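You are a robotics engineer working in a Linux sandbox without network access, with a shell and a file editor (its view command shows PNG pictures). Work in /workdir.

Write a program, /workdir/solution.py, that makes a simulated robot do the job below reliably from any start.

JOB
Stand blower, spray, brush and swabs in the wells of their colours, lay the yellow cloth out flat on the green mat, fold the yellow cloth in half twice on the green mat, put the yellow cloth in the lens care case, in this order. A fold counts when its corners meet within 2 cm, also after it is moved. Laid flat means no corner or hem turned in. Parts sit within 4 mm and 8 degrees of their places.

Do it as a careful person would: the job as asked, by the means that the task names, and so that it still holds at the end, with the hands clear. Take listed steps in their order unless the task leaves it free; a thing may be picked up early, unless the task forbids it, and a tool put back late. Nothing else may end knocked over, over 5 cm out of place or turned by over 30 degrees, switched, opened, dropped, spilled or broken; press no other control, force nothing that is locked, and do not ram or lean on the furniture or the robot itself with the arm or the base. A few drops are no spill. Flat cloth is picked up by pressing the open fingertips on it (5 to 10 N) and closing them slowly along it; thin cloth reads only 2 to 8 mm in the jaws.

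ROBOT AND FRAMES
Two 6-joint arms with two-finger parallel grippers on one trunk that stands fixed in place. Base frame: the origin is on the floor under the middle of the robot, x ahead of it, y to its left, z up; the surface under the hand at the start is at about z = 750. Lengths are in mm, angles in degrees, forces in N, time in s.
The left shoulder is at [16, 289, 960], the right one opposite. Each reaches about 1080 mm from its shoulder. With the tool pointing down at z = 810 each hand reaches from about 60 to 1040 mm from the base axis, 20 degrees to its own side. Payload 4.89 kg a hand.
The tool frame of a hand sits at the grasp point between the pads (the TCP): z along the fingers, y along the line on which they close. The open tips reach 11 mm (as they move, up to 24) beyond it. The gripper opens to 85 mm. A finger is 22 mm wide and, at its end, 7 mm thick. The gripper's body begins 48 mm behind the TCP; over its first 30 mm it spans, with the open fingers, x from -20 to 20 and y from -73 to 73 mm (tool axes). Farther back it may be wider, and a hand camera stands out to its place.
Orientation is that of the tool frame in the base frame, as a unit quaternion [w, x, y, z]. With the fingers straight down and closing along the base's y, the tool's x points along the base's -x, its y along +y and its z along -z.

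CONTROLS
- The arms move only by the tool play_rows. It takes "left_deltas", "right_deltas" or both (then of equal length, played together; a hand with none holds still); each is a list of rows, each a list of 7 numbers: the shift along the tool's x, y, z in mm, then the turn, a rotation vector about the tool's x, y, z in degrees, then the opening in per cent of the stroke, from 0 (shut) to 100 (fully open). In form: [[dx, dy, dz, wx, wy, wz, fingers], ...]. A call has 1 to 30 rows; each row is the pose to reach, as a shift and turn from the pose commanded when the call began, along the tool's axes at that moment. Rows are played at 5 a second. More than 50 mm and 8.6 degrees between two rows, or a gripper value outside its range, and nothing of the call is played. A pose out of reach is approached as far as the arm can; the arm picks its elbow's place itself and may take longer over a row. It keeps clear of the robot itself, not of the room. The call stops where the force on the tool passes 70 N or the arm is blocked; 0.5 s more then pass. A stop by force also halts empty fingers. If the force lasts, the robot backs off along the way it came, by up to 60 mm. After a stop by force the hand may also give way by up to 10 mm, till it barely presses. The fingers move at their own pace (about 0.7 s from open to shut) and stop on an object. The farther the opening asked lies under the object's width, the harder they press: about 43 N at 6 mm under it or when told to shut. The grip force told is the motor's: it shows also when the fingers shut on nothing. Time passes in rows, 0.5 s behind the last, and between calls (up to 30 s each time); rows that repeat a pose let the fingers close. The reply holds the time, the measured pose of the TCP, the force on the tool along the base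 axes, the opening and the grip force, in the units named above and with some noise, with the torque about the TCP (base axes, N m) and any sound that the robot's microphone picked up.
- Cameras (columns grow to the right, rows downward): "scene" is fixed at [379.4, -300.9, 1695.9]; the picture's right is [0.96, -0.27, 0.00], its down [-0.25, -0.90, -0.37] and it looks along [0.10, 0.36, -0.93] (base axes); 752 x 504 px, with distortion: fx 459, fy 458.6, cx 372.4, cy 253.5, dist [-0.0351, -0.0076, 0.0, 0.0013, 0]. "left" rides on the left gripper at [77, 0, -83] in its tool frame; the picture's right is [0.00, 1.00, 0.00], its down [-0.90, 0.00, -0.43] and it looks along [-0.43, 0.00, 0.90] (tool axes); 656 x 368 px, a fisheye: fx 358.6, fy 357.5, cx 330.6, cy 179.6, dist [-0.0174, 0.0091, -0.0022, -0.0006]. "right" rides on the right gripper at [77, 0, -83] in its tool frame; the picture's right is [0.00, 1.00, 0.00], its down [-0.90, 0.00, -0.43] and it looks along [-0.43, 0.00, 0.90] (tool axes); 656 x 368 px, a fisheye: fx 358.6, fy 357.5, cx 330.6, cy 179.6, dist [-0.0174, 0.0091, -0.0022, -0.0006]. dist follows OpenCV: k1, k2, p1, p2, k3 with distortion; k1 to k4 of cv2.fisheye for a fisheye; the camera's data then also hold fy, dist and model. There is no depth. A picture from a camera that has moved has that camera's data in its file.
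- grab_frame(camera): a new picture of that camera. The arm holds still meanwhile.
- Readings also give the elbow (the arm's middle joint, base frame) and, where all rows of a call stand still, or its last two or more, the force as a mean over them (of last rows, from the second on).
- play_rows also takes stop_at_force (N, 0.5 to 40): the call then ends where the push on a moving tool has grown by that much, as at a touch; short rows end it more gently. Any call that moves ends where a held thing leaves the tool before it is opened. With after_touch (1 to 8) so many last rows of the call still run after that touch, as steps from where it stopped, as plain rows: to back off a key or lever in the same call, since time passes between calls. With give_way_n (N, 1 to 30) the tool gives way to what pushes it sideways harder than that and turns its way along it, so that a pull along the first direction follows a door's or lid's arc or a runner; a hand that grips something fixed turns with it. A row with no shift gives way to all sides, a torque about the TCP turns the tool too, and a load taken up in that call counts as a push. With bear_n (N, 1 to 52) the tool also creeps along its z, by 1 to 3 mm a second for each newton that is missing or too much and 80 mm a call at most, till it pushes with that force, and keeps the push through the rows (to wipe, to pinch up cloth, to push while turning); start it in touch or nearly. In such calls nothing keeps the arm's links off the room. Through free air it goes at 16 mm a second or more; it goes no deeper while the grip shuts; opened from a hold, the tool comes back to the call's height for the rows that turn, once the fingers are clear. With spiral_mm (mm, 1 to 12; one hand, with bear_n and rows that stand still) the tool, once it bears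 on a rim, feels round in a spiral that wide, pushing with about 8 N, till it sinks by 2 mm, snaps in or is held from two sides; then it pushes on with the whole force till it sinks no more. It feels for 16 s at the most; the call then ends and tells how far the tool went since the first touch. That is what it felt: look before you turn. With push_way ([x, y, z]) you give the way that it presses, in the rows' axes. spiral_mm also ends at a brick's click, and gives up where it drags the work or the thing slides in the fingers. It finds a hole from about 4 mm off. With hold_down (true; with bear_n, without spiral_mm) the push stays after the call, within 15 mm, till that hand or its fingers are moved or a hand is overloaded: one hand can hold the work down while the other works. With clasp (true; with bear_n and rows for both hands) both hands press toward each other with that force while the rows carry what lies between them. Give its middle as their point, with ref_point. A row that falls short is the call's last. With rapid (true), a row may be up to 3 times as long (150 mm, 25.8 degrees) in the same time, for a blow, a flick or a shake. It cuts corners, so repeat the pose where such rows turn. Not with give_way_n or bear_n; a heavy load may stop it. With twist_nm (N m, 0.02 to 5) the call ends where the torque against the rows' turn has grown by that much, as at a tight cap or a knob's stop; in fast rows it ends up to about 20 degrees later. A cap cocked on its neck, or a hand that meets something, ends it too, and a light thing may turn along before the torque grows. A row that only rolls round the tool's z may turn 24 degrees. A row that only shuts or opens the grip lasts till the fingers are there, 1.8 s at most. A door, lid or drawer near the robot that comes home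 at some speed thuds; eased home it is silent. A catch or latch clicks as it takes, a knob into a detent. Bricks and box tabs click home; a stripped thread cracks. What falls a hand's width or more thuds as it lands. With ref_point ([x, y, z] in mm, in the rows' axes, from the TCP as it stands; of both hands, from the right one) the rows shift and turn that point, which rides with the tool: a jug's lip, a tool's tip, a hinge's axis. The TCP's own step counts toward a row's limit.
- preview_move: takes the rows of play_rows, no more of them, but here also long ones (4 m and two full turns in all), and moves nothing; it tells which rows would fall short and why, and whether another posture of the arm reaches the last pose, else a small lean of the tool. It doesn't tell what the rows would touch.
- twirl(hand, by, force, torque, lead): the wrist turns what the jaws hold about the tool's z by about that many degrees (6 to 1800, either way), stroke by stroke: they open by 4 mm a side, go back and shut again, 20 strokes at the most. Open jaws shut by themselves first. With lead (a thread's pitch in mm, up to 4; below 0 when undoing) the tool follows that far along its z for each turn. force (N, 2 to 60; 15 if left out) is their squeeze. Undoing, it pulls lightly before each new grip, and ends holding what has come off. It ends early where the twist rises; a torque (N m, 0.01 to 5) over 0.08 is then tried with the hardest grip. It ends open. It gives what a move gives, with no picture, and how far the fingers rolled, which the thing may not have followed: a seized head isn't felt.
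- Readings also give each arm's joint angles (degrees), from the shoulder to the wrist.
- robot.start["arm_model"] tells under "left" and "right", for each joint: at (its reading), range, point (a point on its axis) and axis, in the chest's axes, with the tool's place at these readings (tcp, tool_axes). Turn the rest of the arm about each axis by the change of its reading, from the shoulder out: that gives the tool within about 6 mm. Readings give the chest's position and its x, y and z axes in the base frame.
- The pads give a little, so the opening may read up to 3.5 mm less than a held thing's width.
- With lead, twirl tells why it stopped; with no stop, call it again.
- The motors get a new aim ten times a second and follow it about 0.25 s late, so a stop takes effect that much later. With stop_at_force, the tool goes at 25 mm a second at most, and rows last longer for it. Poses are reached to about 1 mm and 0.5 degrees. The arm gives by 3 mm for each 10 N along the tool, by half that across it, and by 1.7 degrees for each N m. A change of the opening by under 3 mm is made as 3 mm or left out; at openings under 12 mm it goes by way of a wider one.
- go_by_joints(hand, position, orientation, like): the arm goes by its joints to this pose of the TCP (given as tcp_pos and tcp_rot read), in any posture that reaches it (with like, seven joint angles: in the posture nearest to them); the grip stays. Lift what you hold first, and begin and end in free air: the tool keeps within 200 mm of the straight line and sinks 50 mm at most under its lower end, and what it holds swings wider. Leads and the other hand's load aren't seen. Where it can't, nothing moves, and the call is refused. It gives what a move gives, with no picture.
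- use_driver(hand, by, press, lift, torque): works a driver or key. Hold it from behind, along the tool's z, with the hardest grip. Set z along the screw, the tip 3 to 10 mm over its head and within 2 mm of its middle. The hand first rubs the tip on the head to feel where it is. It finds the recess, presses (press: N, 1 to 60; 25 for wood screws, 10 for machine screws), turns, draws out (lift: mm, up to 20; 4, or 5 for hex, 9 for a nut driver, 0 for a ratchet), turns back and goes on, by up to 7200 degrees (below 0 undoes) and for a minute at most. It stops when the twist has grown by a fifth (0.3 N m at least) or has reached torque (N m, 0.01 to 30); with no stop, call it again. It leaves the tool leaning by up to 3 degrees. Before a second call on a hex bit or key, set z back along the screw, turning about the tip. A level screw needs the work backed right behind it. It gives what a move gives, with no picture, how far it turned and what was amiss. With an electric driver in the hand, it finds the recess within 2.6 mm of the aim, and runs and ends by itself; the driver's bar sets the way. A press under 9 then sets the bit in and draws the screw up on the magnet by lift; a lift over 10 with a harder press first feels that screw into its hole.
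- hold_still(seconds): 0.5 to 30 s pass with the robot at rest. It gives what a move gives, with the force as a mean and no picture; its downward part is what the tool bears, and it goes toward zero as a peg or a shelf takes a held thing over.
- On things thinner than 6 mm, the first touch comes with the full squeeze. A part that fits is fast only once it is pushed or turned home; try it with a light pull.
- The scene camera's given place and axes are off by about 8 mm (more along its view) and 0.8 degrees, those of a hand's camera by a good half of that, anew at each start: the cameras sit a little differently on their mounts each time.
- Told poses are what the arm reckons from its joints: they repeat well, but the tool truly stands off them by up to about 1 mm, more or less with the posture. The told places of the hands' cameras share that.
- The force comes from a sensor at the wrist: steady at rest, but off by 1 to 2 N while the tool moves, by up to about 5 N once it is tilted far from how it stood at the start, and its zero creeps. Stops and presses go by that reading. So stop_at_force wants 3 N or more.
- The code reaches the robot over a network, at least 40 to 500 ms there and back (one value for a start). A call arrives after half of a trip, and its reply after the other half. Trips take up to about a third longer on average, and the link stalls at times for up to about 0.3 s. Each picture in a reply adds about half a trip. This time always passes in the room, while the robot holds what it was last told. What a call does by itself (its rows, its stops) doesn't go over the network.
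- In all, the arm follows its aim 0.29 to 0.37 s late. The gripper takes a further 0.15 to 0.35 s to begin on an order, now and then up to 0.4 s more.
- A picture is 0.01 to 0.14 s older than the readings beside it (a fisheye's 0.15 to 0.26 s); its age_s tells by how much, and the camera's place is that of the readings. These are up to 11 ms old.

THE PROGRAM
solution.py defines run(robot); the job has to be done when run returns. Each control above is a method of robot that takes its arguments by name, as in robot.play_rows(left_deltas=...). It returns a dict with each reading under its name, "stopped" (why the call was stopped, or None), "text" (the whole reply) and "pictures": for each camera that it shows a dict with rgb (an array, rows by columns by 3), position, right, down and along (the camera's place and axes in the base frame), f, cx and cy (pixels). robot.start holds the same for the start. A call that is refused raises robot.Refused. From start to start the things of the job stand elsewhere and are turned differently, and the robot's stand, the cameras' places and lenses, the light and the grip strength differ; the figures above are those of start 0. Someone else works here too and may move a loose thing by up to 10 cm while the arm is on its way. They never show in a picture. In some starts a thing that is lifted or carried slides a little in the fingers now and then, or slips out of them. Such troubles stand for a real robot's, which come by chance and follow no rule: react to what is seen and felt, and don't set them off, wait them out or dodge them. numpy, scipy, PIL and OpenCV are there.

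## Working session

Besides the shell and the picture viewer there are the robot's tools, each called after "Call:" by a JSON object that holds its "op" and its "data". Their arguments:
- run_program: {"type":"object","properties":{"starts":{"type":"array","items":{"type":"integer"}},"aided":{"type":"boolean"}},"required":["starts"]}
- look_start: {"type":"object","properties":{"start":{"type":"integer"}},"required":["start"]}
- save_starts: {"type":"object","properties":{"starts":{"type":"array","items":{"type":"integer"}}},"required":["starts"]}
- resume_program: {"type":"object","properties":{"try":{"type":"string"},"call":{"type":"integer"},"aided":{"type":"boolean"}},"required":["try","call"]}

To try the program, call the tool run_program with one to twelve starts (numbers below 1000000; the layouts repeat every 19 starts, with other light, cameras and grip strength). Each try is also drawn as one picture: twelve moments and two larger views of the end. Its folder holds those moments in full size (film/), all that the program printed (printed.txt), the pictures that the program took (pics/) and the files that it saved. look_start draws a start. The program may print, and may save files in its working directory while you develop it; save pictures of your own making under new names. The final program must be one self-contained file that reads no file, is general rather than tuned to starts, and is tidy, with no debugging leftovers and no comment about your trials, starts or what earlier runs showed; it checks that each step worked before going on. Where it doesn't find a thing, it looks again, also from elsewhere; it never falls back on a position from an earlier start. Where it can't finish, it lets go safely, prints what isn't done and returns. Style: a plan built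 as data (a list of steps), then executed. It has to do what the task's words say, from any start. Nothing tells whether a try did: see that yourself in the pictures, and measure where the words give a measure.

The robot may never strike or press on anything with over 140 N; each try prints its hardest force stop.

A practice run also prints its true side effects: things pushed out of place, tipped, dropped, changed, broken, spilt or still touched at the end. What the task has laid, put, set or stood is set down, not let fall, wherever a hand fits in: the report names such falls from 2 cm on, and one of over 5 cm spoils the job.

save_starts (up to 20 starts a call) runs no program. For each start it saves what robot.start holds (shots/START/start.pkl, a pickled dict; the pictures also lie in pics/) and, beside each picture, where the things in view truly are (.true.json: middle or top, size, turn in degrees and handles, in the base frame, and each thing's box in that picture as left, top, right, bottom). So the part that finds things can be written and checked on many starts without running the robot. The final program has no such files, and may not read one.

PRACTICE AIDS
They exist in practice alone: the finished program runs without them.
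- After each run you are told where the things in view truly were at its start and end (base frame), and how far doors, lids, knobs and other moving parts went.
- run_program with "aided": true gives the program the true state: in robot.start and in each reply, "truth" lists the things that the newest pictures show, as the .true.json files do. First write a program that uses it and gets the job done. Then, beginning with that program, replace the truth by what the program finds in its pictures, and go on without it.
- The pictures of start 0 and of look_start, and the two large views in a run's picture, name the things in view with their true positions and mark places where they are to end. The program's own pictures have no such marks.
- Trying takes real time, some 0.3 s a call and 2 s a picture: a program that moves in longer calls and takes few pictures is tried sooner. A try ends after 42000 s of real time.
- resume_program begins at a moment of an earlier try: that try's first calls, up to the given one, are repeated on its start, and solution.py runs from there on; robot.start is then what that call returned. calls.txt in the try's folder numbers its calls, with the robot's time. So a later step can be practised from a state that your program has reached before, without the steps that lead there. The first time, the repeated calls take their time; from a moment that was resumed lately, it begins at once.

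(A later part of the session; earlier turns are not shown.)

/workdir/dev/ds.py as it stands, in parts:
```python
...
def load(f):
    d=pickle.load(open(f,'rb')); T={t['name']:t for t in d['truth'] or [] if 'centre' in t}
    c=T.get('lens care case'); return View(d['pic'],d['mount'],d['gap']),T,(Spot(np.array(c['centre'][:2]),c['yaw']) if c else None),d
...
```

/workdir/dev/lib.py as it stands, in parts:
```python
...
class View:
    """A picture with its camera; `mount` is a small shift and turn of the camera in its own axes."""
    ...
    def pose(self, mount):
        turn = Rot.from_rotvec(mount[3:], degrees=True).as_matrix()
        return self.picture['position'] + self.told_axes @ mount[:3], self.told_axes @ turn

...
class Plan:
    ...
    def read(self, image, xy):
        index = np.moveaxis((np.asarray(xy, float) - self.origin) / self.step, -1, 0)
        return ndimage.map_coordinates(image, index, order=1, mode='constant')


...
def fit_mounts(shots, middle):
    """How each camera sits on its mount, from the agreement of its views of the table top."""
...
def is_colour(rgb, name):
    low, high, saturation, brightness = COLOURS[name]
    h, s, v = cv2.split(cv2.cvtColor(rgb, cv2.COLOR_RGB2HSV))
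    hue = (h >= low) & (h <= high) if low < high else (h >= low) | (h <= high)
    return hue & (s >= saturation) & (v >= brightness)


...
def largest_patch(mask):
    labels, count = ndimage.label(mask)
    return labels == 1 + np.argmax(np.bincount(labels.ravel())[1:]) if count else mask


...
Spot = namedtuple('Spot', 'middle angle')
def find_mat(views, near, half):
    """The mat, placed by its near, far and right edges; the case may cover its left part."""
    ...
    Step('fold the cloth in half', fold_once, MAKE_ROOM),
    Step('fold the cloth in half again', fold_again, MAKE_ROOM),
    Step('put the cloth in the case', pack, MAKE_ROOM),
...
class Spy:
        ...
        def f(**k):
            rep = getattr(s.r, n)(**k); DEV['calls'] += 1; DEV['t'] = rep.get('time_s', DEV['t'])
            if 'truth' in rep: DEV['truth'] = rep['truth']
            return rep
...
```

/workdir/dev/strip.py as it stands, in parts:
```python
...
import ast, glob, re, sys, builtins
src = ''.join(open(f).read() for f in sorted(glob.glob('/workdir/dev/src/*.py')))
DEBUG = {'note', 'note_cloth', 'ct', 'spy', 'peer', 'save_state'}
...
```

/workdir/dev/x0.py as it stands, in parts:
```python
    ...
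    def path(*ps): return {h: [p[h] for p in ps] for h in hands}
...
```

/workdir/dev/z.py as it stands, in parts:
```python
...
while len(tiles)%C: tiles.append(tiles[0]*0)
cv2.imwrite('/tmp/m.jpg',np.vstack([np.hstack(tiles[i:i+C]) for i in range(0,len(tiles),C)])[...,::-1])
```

```bash
cd /workdir; cat > /tmp/r46.py <<'E'
import sys; sys.path.insert(0,'/workdir/dev')
import json,glob,re,os,cv2,numpy as np
from lib import *
RUN=os.environ.get('RUN','046')
def calls(st): return [(int(a),float(b),c) for a,b,c in re.findall(r'(\d+) ([\d.]+) s (\w+)',open(f'/workdir/runs/{RUN}_start{st}/calls.txt').read())]
def events(st): return [(float(a),b,c) for a,b,c in re.findall(r'(\d+) s, (\w+): (.*)',open(f'/workdir/runs/{RUN}_start{st}/printed.txt').read())]
def pics(st,t0,t1):
    T={n:t for n,t,c in calls(st)}
    return [f for f in sorted(glob.glob(f'/workdir/runs/{RUN}_start{st}/pics/*.png')) if t0<T.get(int(os.path.basename(f).split('_')[0]),0)<=t1+.6]
def pic(f):
    d=json.load(open(f[:-3]+'json')); d={k:np.array(v) if isinstance(v,list) else v for k,v in d.items()}; d['rgb']=cv2.imread(f)[...,::-1].copy(); return d
def mounts(st):
    p=f'/tmp/mounts_{RUN}_{st}.pkl'
    if not os.path.exists(p):
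        fs=[f for f in sorted(glob.glob(f'/workdir/runs/{RUN}_start{st}/pics/0*.png')) if not os.path.basename(f).startswith('000')][:7]
        shots=[(f.split('_')[-1][:-4],pic(f)) for f in fs]; mat=find_mat([View(shots[0][1])],np.array([600.,0]),500)
        m=fit_mounts(shots,mat.middle); mat=find_mat([View(p_,m[n]) for n,p_ in shots],mat.middle,300); pickle.dump((m,tuple(mat)),open(p,'wb'))
    m,mat=pickle.load(open(p,'rb')); return m,Spot(*mat)
def view(f,gap=85.):
    st=int(re.search(r'start(\d+)',f)[1]); return View(pic(f),mounts(st)[0][f.split('_')[-1][:-4]],gap)
def tag(f): return re.search(r'start(\d+)',f)[1]+'/'+os.path.basename(f)[:5]
def label(im,t): cv2.putText(im,t,(3,14),0,.48,(0,0,0),3); cv2.putText(im,t,(3,14),0,.48,(255,255,255),1); return im
def montage(tiles,cols,out='/tmp/m.jpg'):
    tiles=list(tiles)
    while len(tiles)%cols: tiles.append(tiles[0]*0)
    cv2.imwrite(out,np.vstack([np.hstack(tiles[i:i+cols]) for i in range(0,len(tiles),cols)])[...,::-1],[1,88])
def around_cloth(f,size=300,half=110):
    im=pic(f)['rgb']; m=largest_patch(is_colour(im,'yellow')); ys,xs=np.nonzero(m)
    if not len(xs): return np.zeros((size,size,3),np.uint8)
    h=int(max(np.ptp(xs),np.ptp(ys))/2+14); cx,cy=(xs.min()+xs.max())//2,(ys.min()+ys.max())//2
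    im=np.pad(im,((400,400),(400,400),(0,0)))[cy+400-h:cy+400+h,cx+400-h:cx+400+h]
    return label(cv2.resize(im,(size,size),interpolation=cv2.INTER_CUBIC),tag(f))
STARTS=sorted(int(d.split('start')[1]) for d in glob.glob(f'/workdir/runs/{RUN}_start*'))
E
cat > /tmp/a1.py <<'E'
exec(open('/tmp/r46.py').read())
tiles=[]
for st in STARTS:
    for t,k,msg in events(st):
        if k=='setback' and 'hem lies' in msg:
            fs=pics(st,t-16,t); f=fs[-1]; im=pic(f)['rgb'][90:330,150:510]
            tiles.append(label(cv2.resize(im,(400,267),interpolation=cv2.INTER_CUBIC),tag(f)+' '+msg[:3]+' '+re.search(r'\d+',msg)[0]))
montage(tiles,4)
E
python3 /tmp/a1.py
```

```text
Traceback (most recent call last):
  File "/tmp/a1.py", line 6, in <module>
    fs=pics(st,t-16,t); f=fs[-1]; im=pic(f)['rgb'][90:330,150:510]
                          ~~^^^^
IndexError: list index out of range
```

View /tmp/m.jpg

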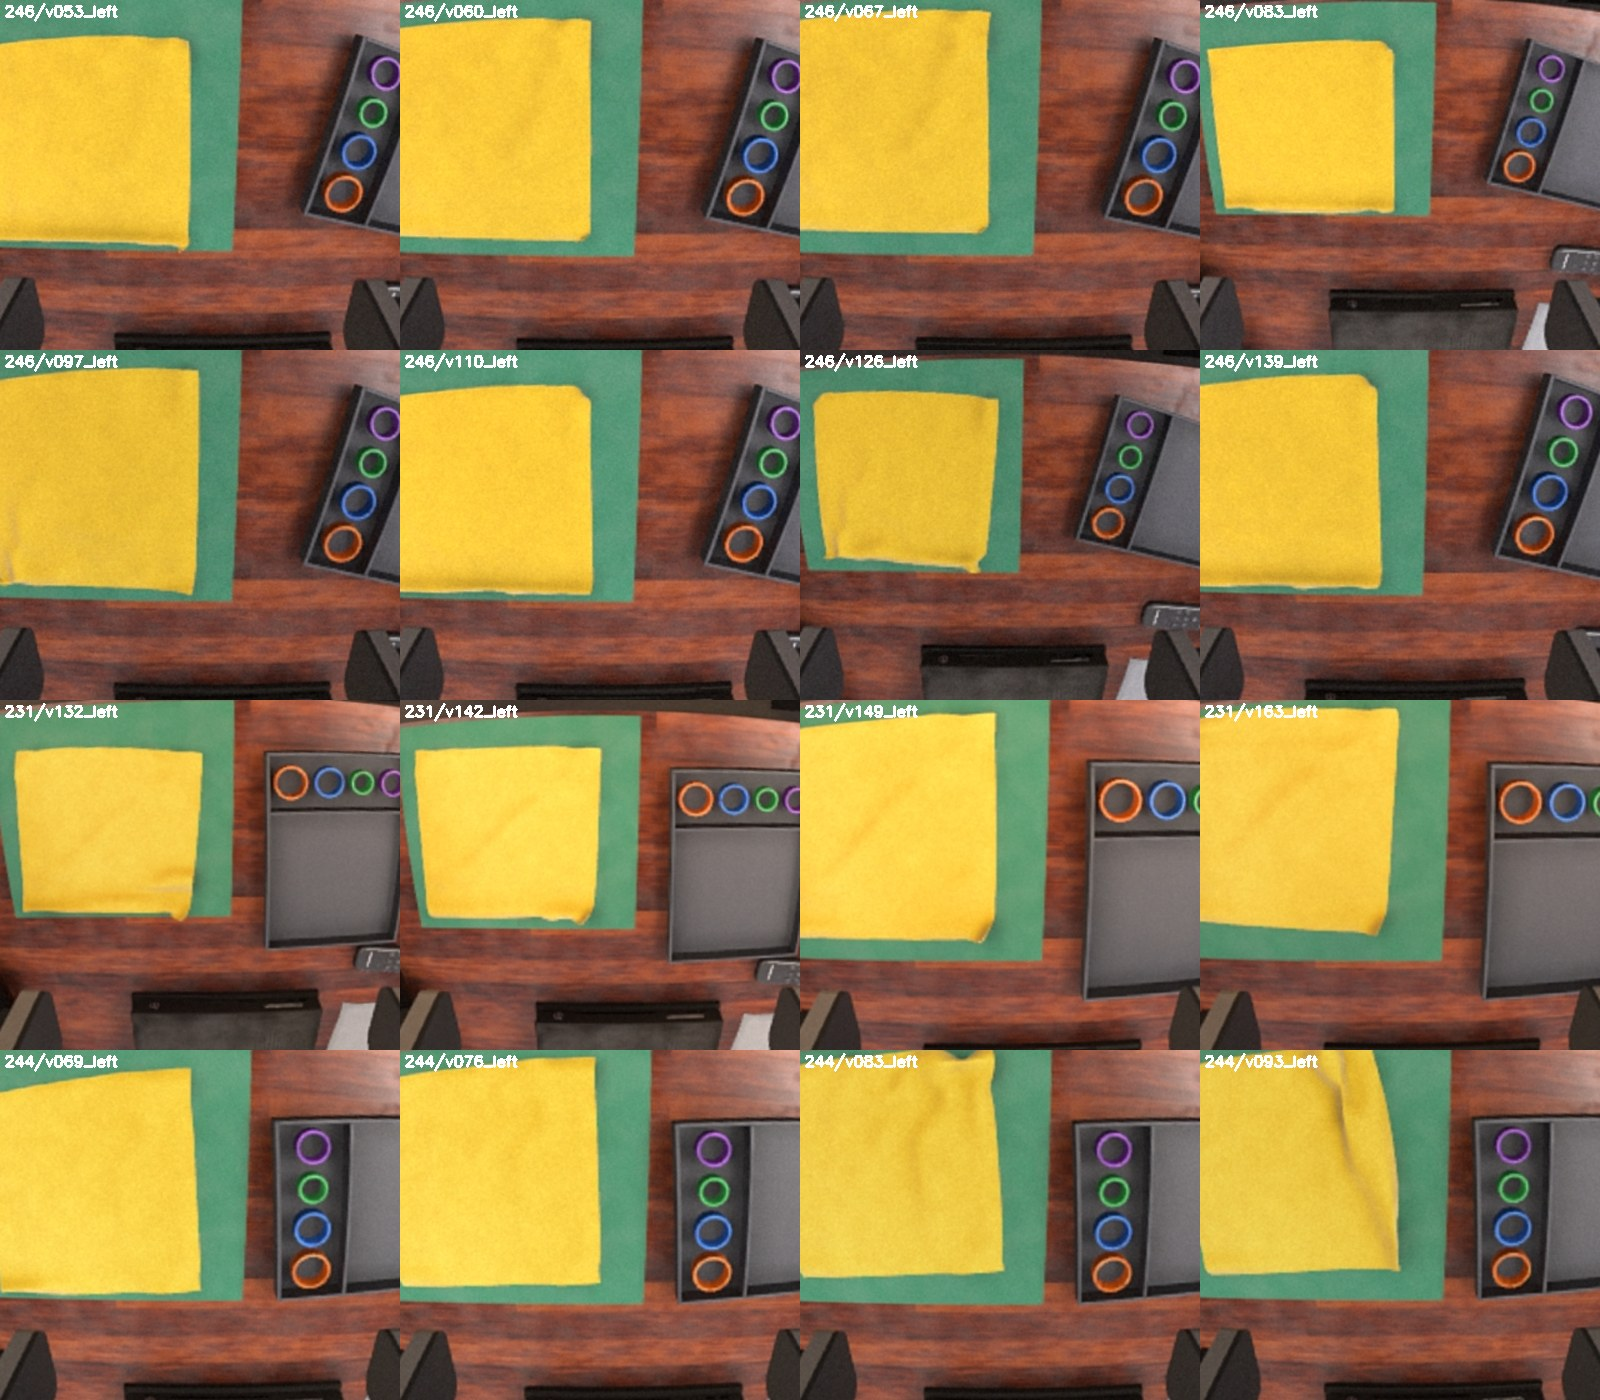

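```bash
cd /workdir; for s in 247 249 251 258 260 262 263 265; do echo $s $(ls runs/046_start$s/pics/*.png | wc -l) $(grep -c grab runs/046_start$s/calls.txt) $(ls runs/046_start$s/pics | tail -1) $(wc -l < runs/046_start$s/calls.txt); done; ls runs/046_start249/pics | grep png | tr '\n' ' '; grep grab runs/046_start249/calls.txt | cut -d' ' -f1 | tr '\n' ' '
```

```text
247 167 164 809_left.png 748
249 131 128 626_left.png 573
251 192 189 822_left.png 765
258 176 173 843_left.png 781
260 186 183 858_left.png 795
262 180 177 785_left.png 729
263 184 181 853_right.png 806
265 90 87 396_right.png 367
000_left.png 000_right.png 000_scene.png 002_scene.png 004_left.png 005_right.png 008_left.png 009_right.png 011_left.png 012_right.png 016_right.png 019_right.png 021_right.png 035_left.png 037_left.png 044_left.png 053_left.png 055_left.png 058_left.png 066_left.png 075_left.png 078_left.png 080_left.png 086_left.png 095_left.png 099_right.png 101_right.png 113_left.png 115_left.png 121_left.png 129_left.png 131_left.png 133_left.png 134_scene.png 136_left.png 147_left.png 149_left.png 152_right.png 164_left.png 165_right.png 179_left.png 180_right.png 182_left.png 183_right.png 196_left.png 198_right.png 204_left.png 205_right.png 207_left.png 208_right.png 222_left.png 223_right.png 225_left.png 226_right.png 230_right.png 247_left.png 248_right.png 251_left.png 253_left.png 255_left.png 257_left.png 268_left.png 269_scene.png 277_left.png 279_left.png 281_left.png 284_left.png 286_left.png 288_left.png 300_left.png 301_right.png 314_left.png 315_right.png 317_left.png 318_right.png 333_left.png 334_right.png 347_left.png 348_right.png 358_left.png 359_right.png 371_left.png 372_right.png 375_left.png 376_right.png 388_left.png 389_right.png 402_left.png 403_right.png 416_left.png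 417_right.png 419_left.png 420_right.png 431_left.png 432_right.png 444_left.png 445_right.png 458_left.png 459_right.png 461_left.png 462_right.png 475_left.png 476_right.png 478_left.png 479_right.png 491_left.png 492_right.png 505_left.png 506_right.png 508_left.png 509_right.png 518_left.png 519_right.png 521_left.png 522_right.png 535_left.png 536_right.png 549_left.png 550_right.png 562_left.png 563_right.png 565_left.png 566_right.png 579_left.png 580_right.png 582_left.png 583_right.png 595_left.png 596_right.png 616_left.png 626_left.png 2 4 5 7 8 10 11 14 16 18 28 30 35 42 44 46 52 59 61 63 68 75 78 80 90 92 97 104 106 108 109 111 121 123 126 136 137 149 150 152 153 165 166 172 173 175 176 188 189 191 192 196 211 212 215 217 219 221 231 232 240 242 244 246 248 250 261 262 274 275 277 278 292 293 305 306 315 316 328 329 331 332 344 345 357 358 370 371 373 374 384 385 397 398 410 411 413 414 426 427 429 430 442 443 455 456 458 459 468 469 471 472 484 485 497 498 510 511 513 514 526 527 529 530 542 543 562 572 
```

```bash
cd /workdir; python3 - <<'E'
s=open('/tmp/r46.py').read()
a=s.index('def pics('); b=s.index('def pic(f)')
s=s[:a]+'''def timed(st):
    fs=[f for f in sorted(glob.glob(f'/workdir/runs/{RUN}_start{st}/pics/*.png'),key=lambda f:int(os.path.basename(f).split('_')[0])) if not os.path.basename(f).startswith('000')]
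    return list(zip([t for n,t,c in calls(st) if c=='grab_frame'],fs))
def pics(st,t0,t1): return [f for t,f in timed(st) if t0<t<=t1+.6]
'''+s[b:]
open('/tmp/r46.py','w').write(s)
E
python3 /tmp/a1.py
```

```text
(no output)
```

View /tmp/m.jpg

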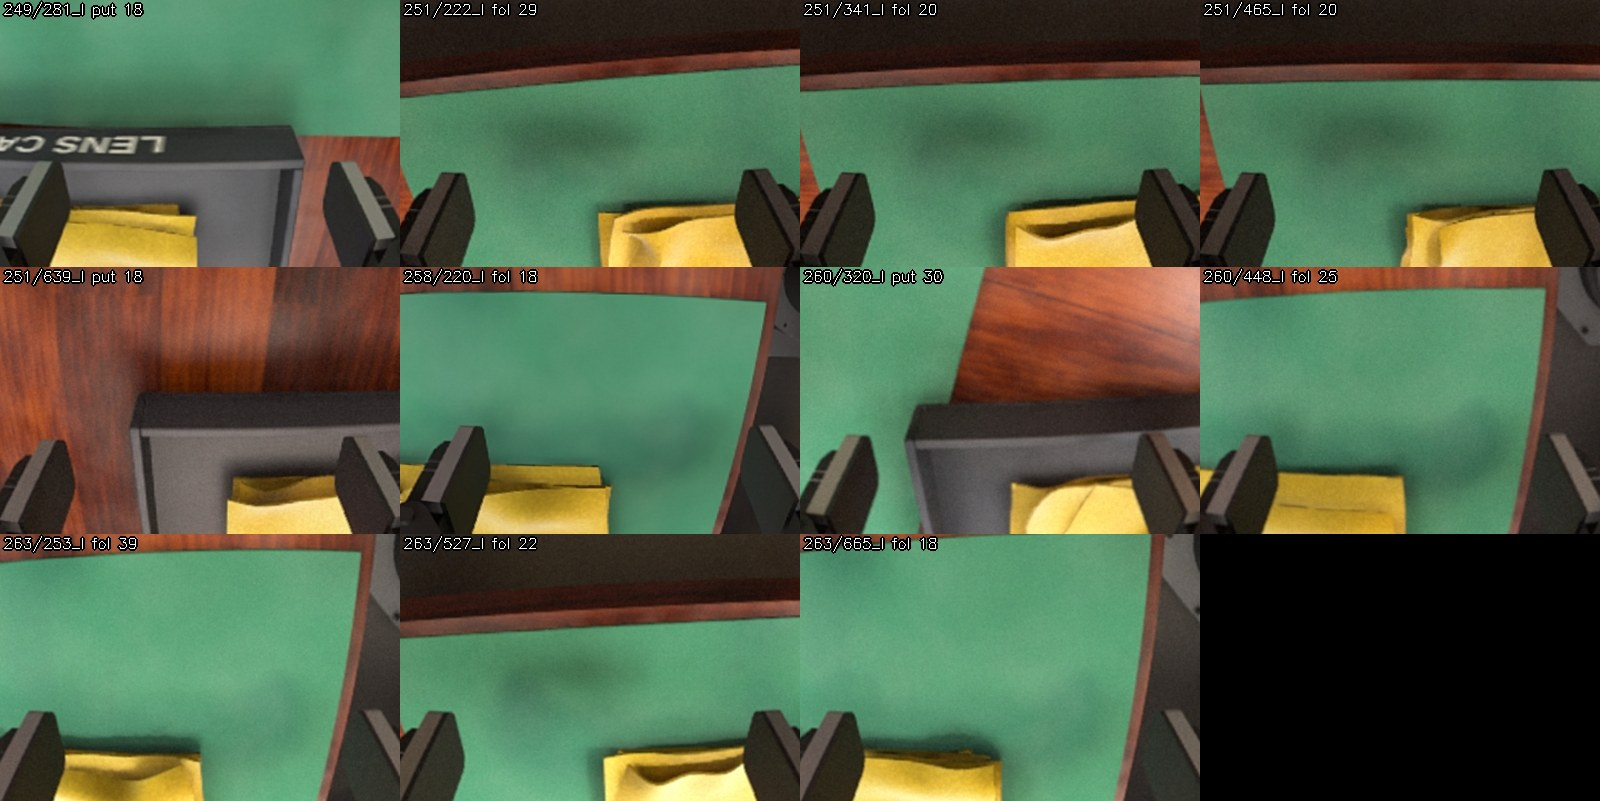

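```bash
cd /workdir; sed -i 's/\[90:330,150:510\]/[248:368,225:445]/; s/(400,267)/(528,288)/; s/montage(tiles,4)/montage(tiles,3)/' /tmp/a1.py; python3 /tmp/a1.py; cat > /tmp/a2.py <<'E'
exec(open('/tmp/r46.py').read())
# the packet from above at each fold-2 verdict
tiles=[]
for st in STARTS:
    ev=events(st)
    for i,(t,k,msg) in enumerate(ev):
        if msg.startswith('fold the cloth in half again'):
            fs=[f for f in pics(st,ev[i-1][0]+1,t)]
            top=[f for f in fs if pic(f)['position'][2]>1150 and 'left' in f]
            if top:
                im=around_cloth(top[-1],260); cv2.putText(im,k[:4]+' '+msg[30:][-22:],(3,252),0,.45,(255,255,255),1); tiles.append(im)
montage(tiles,6,'/tmp/m2.jpg')
E
python3 /tmp/a2.py
```

```text
(no output)
```

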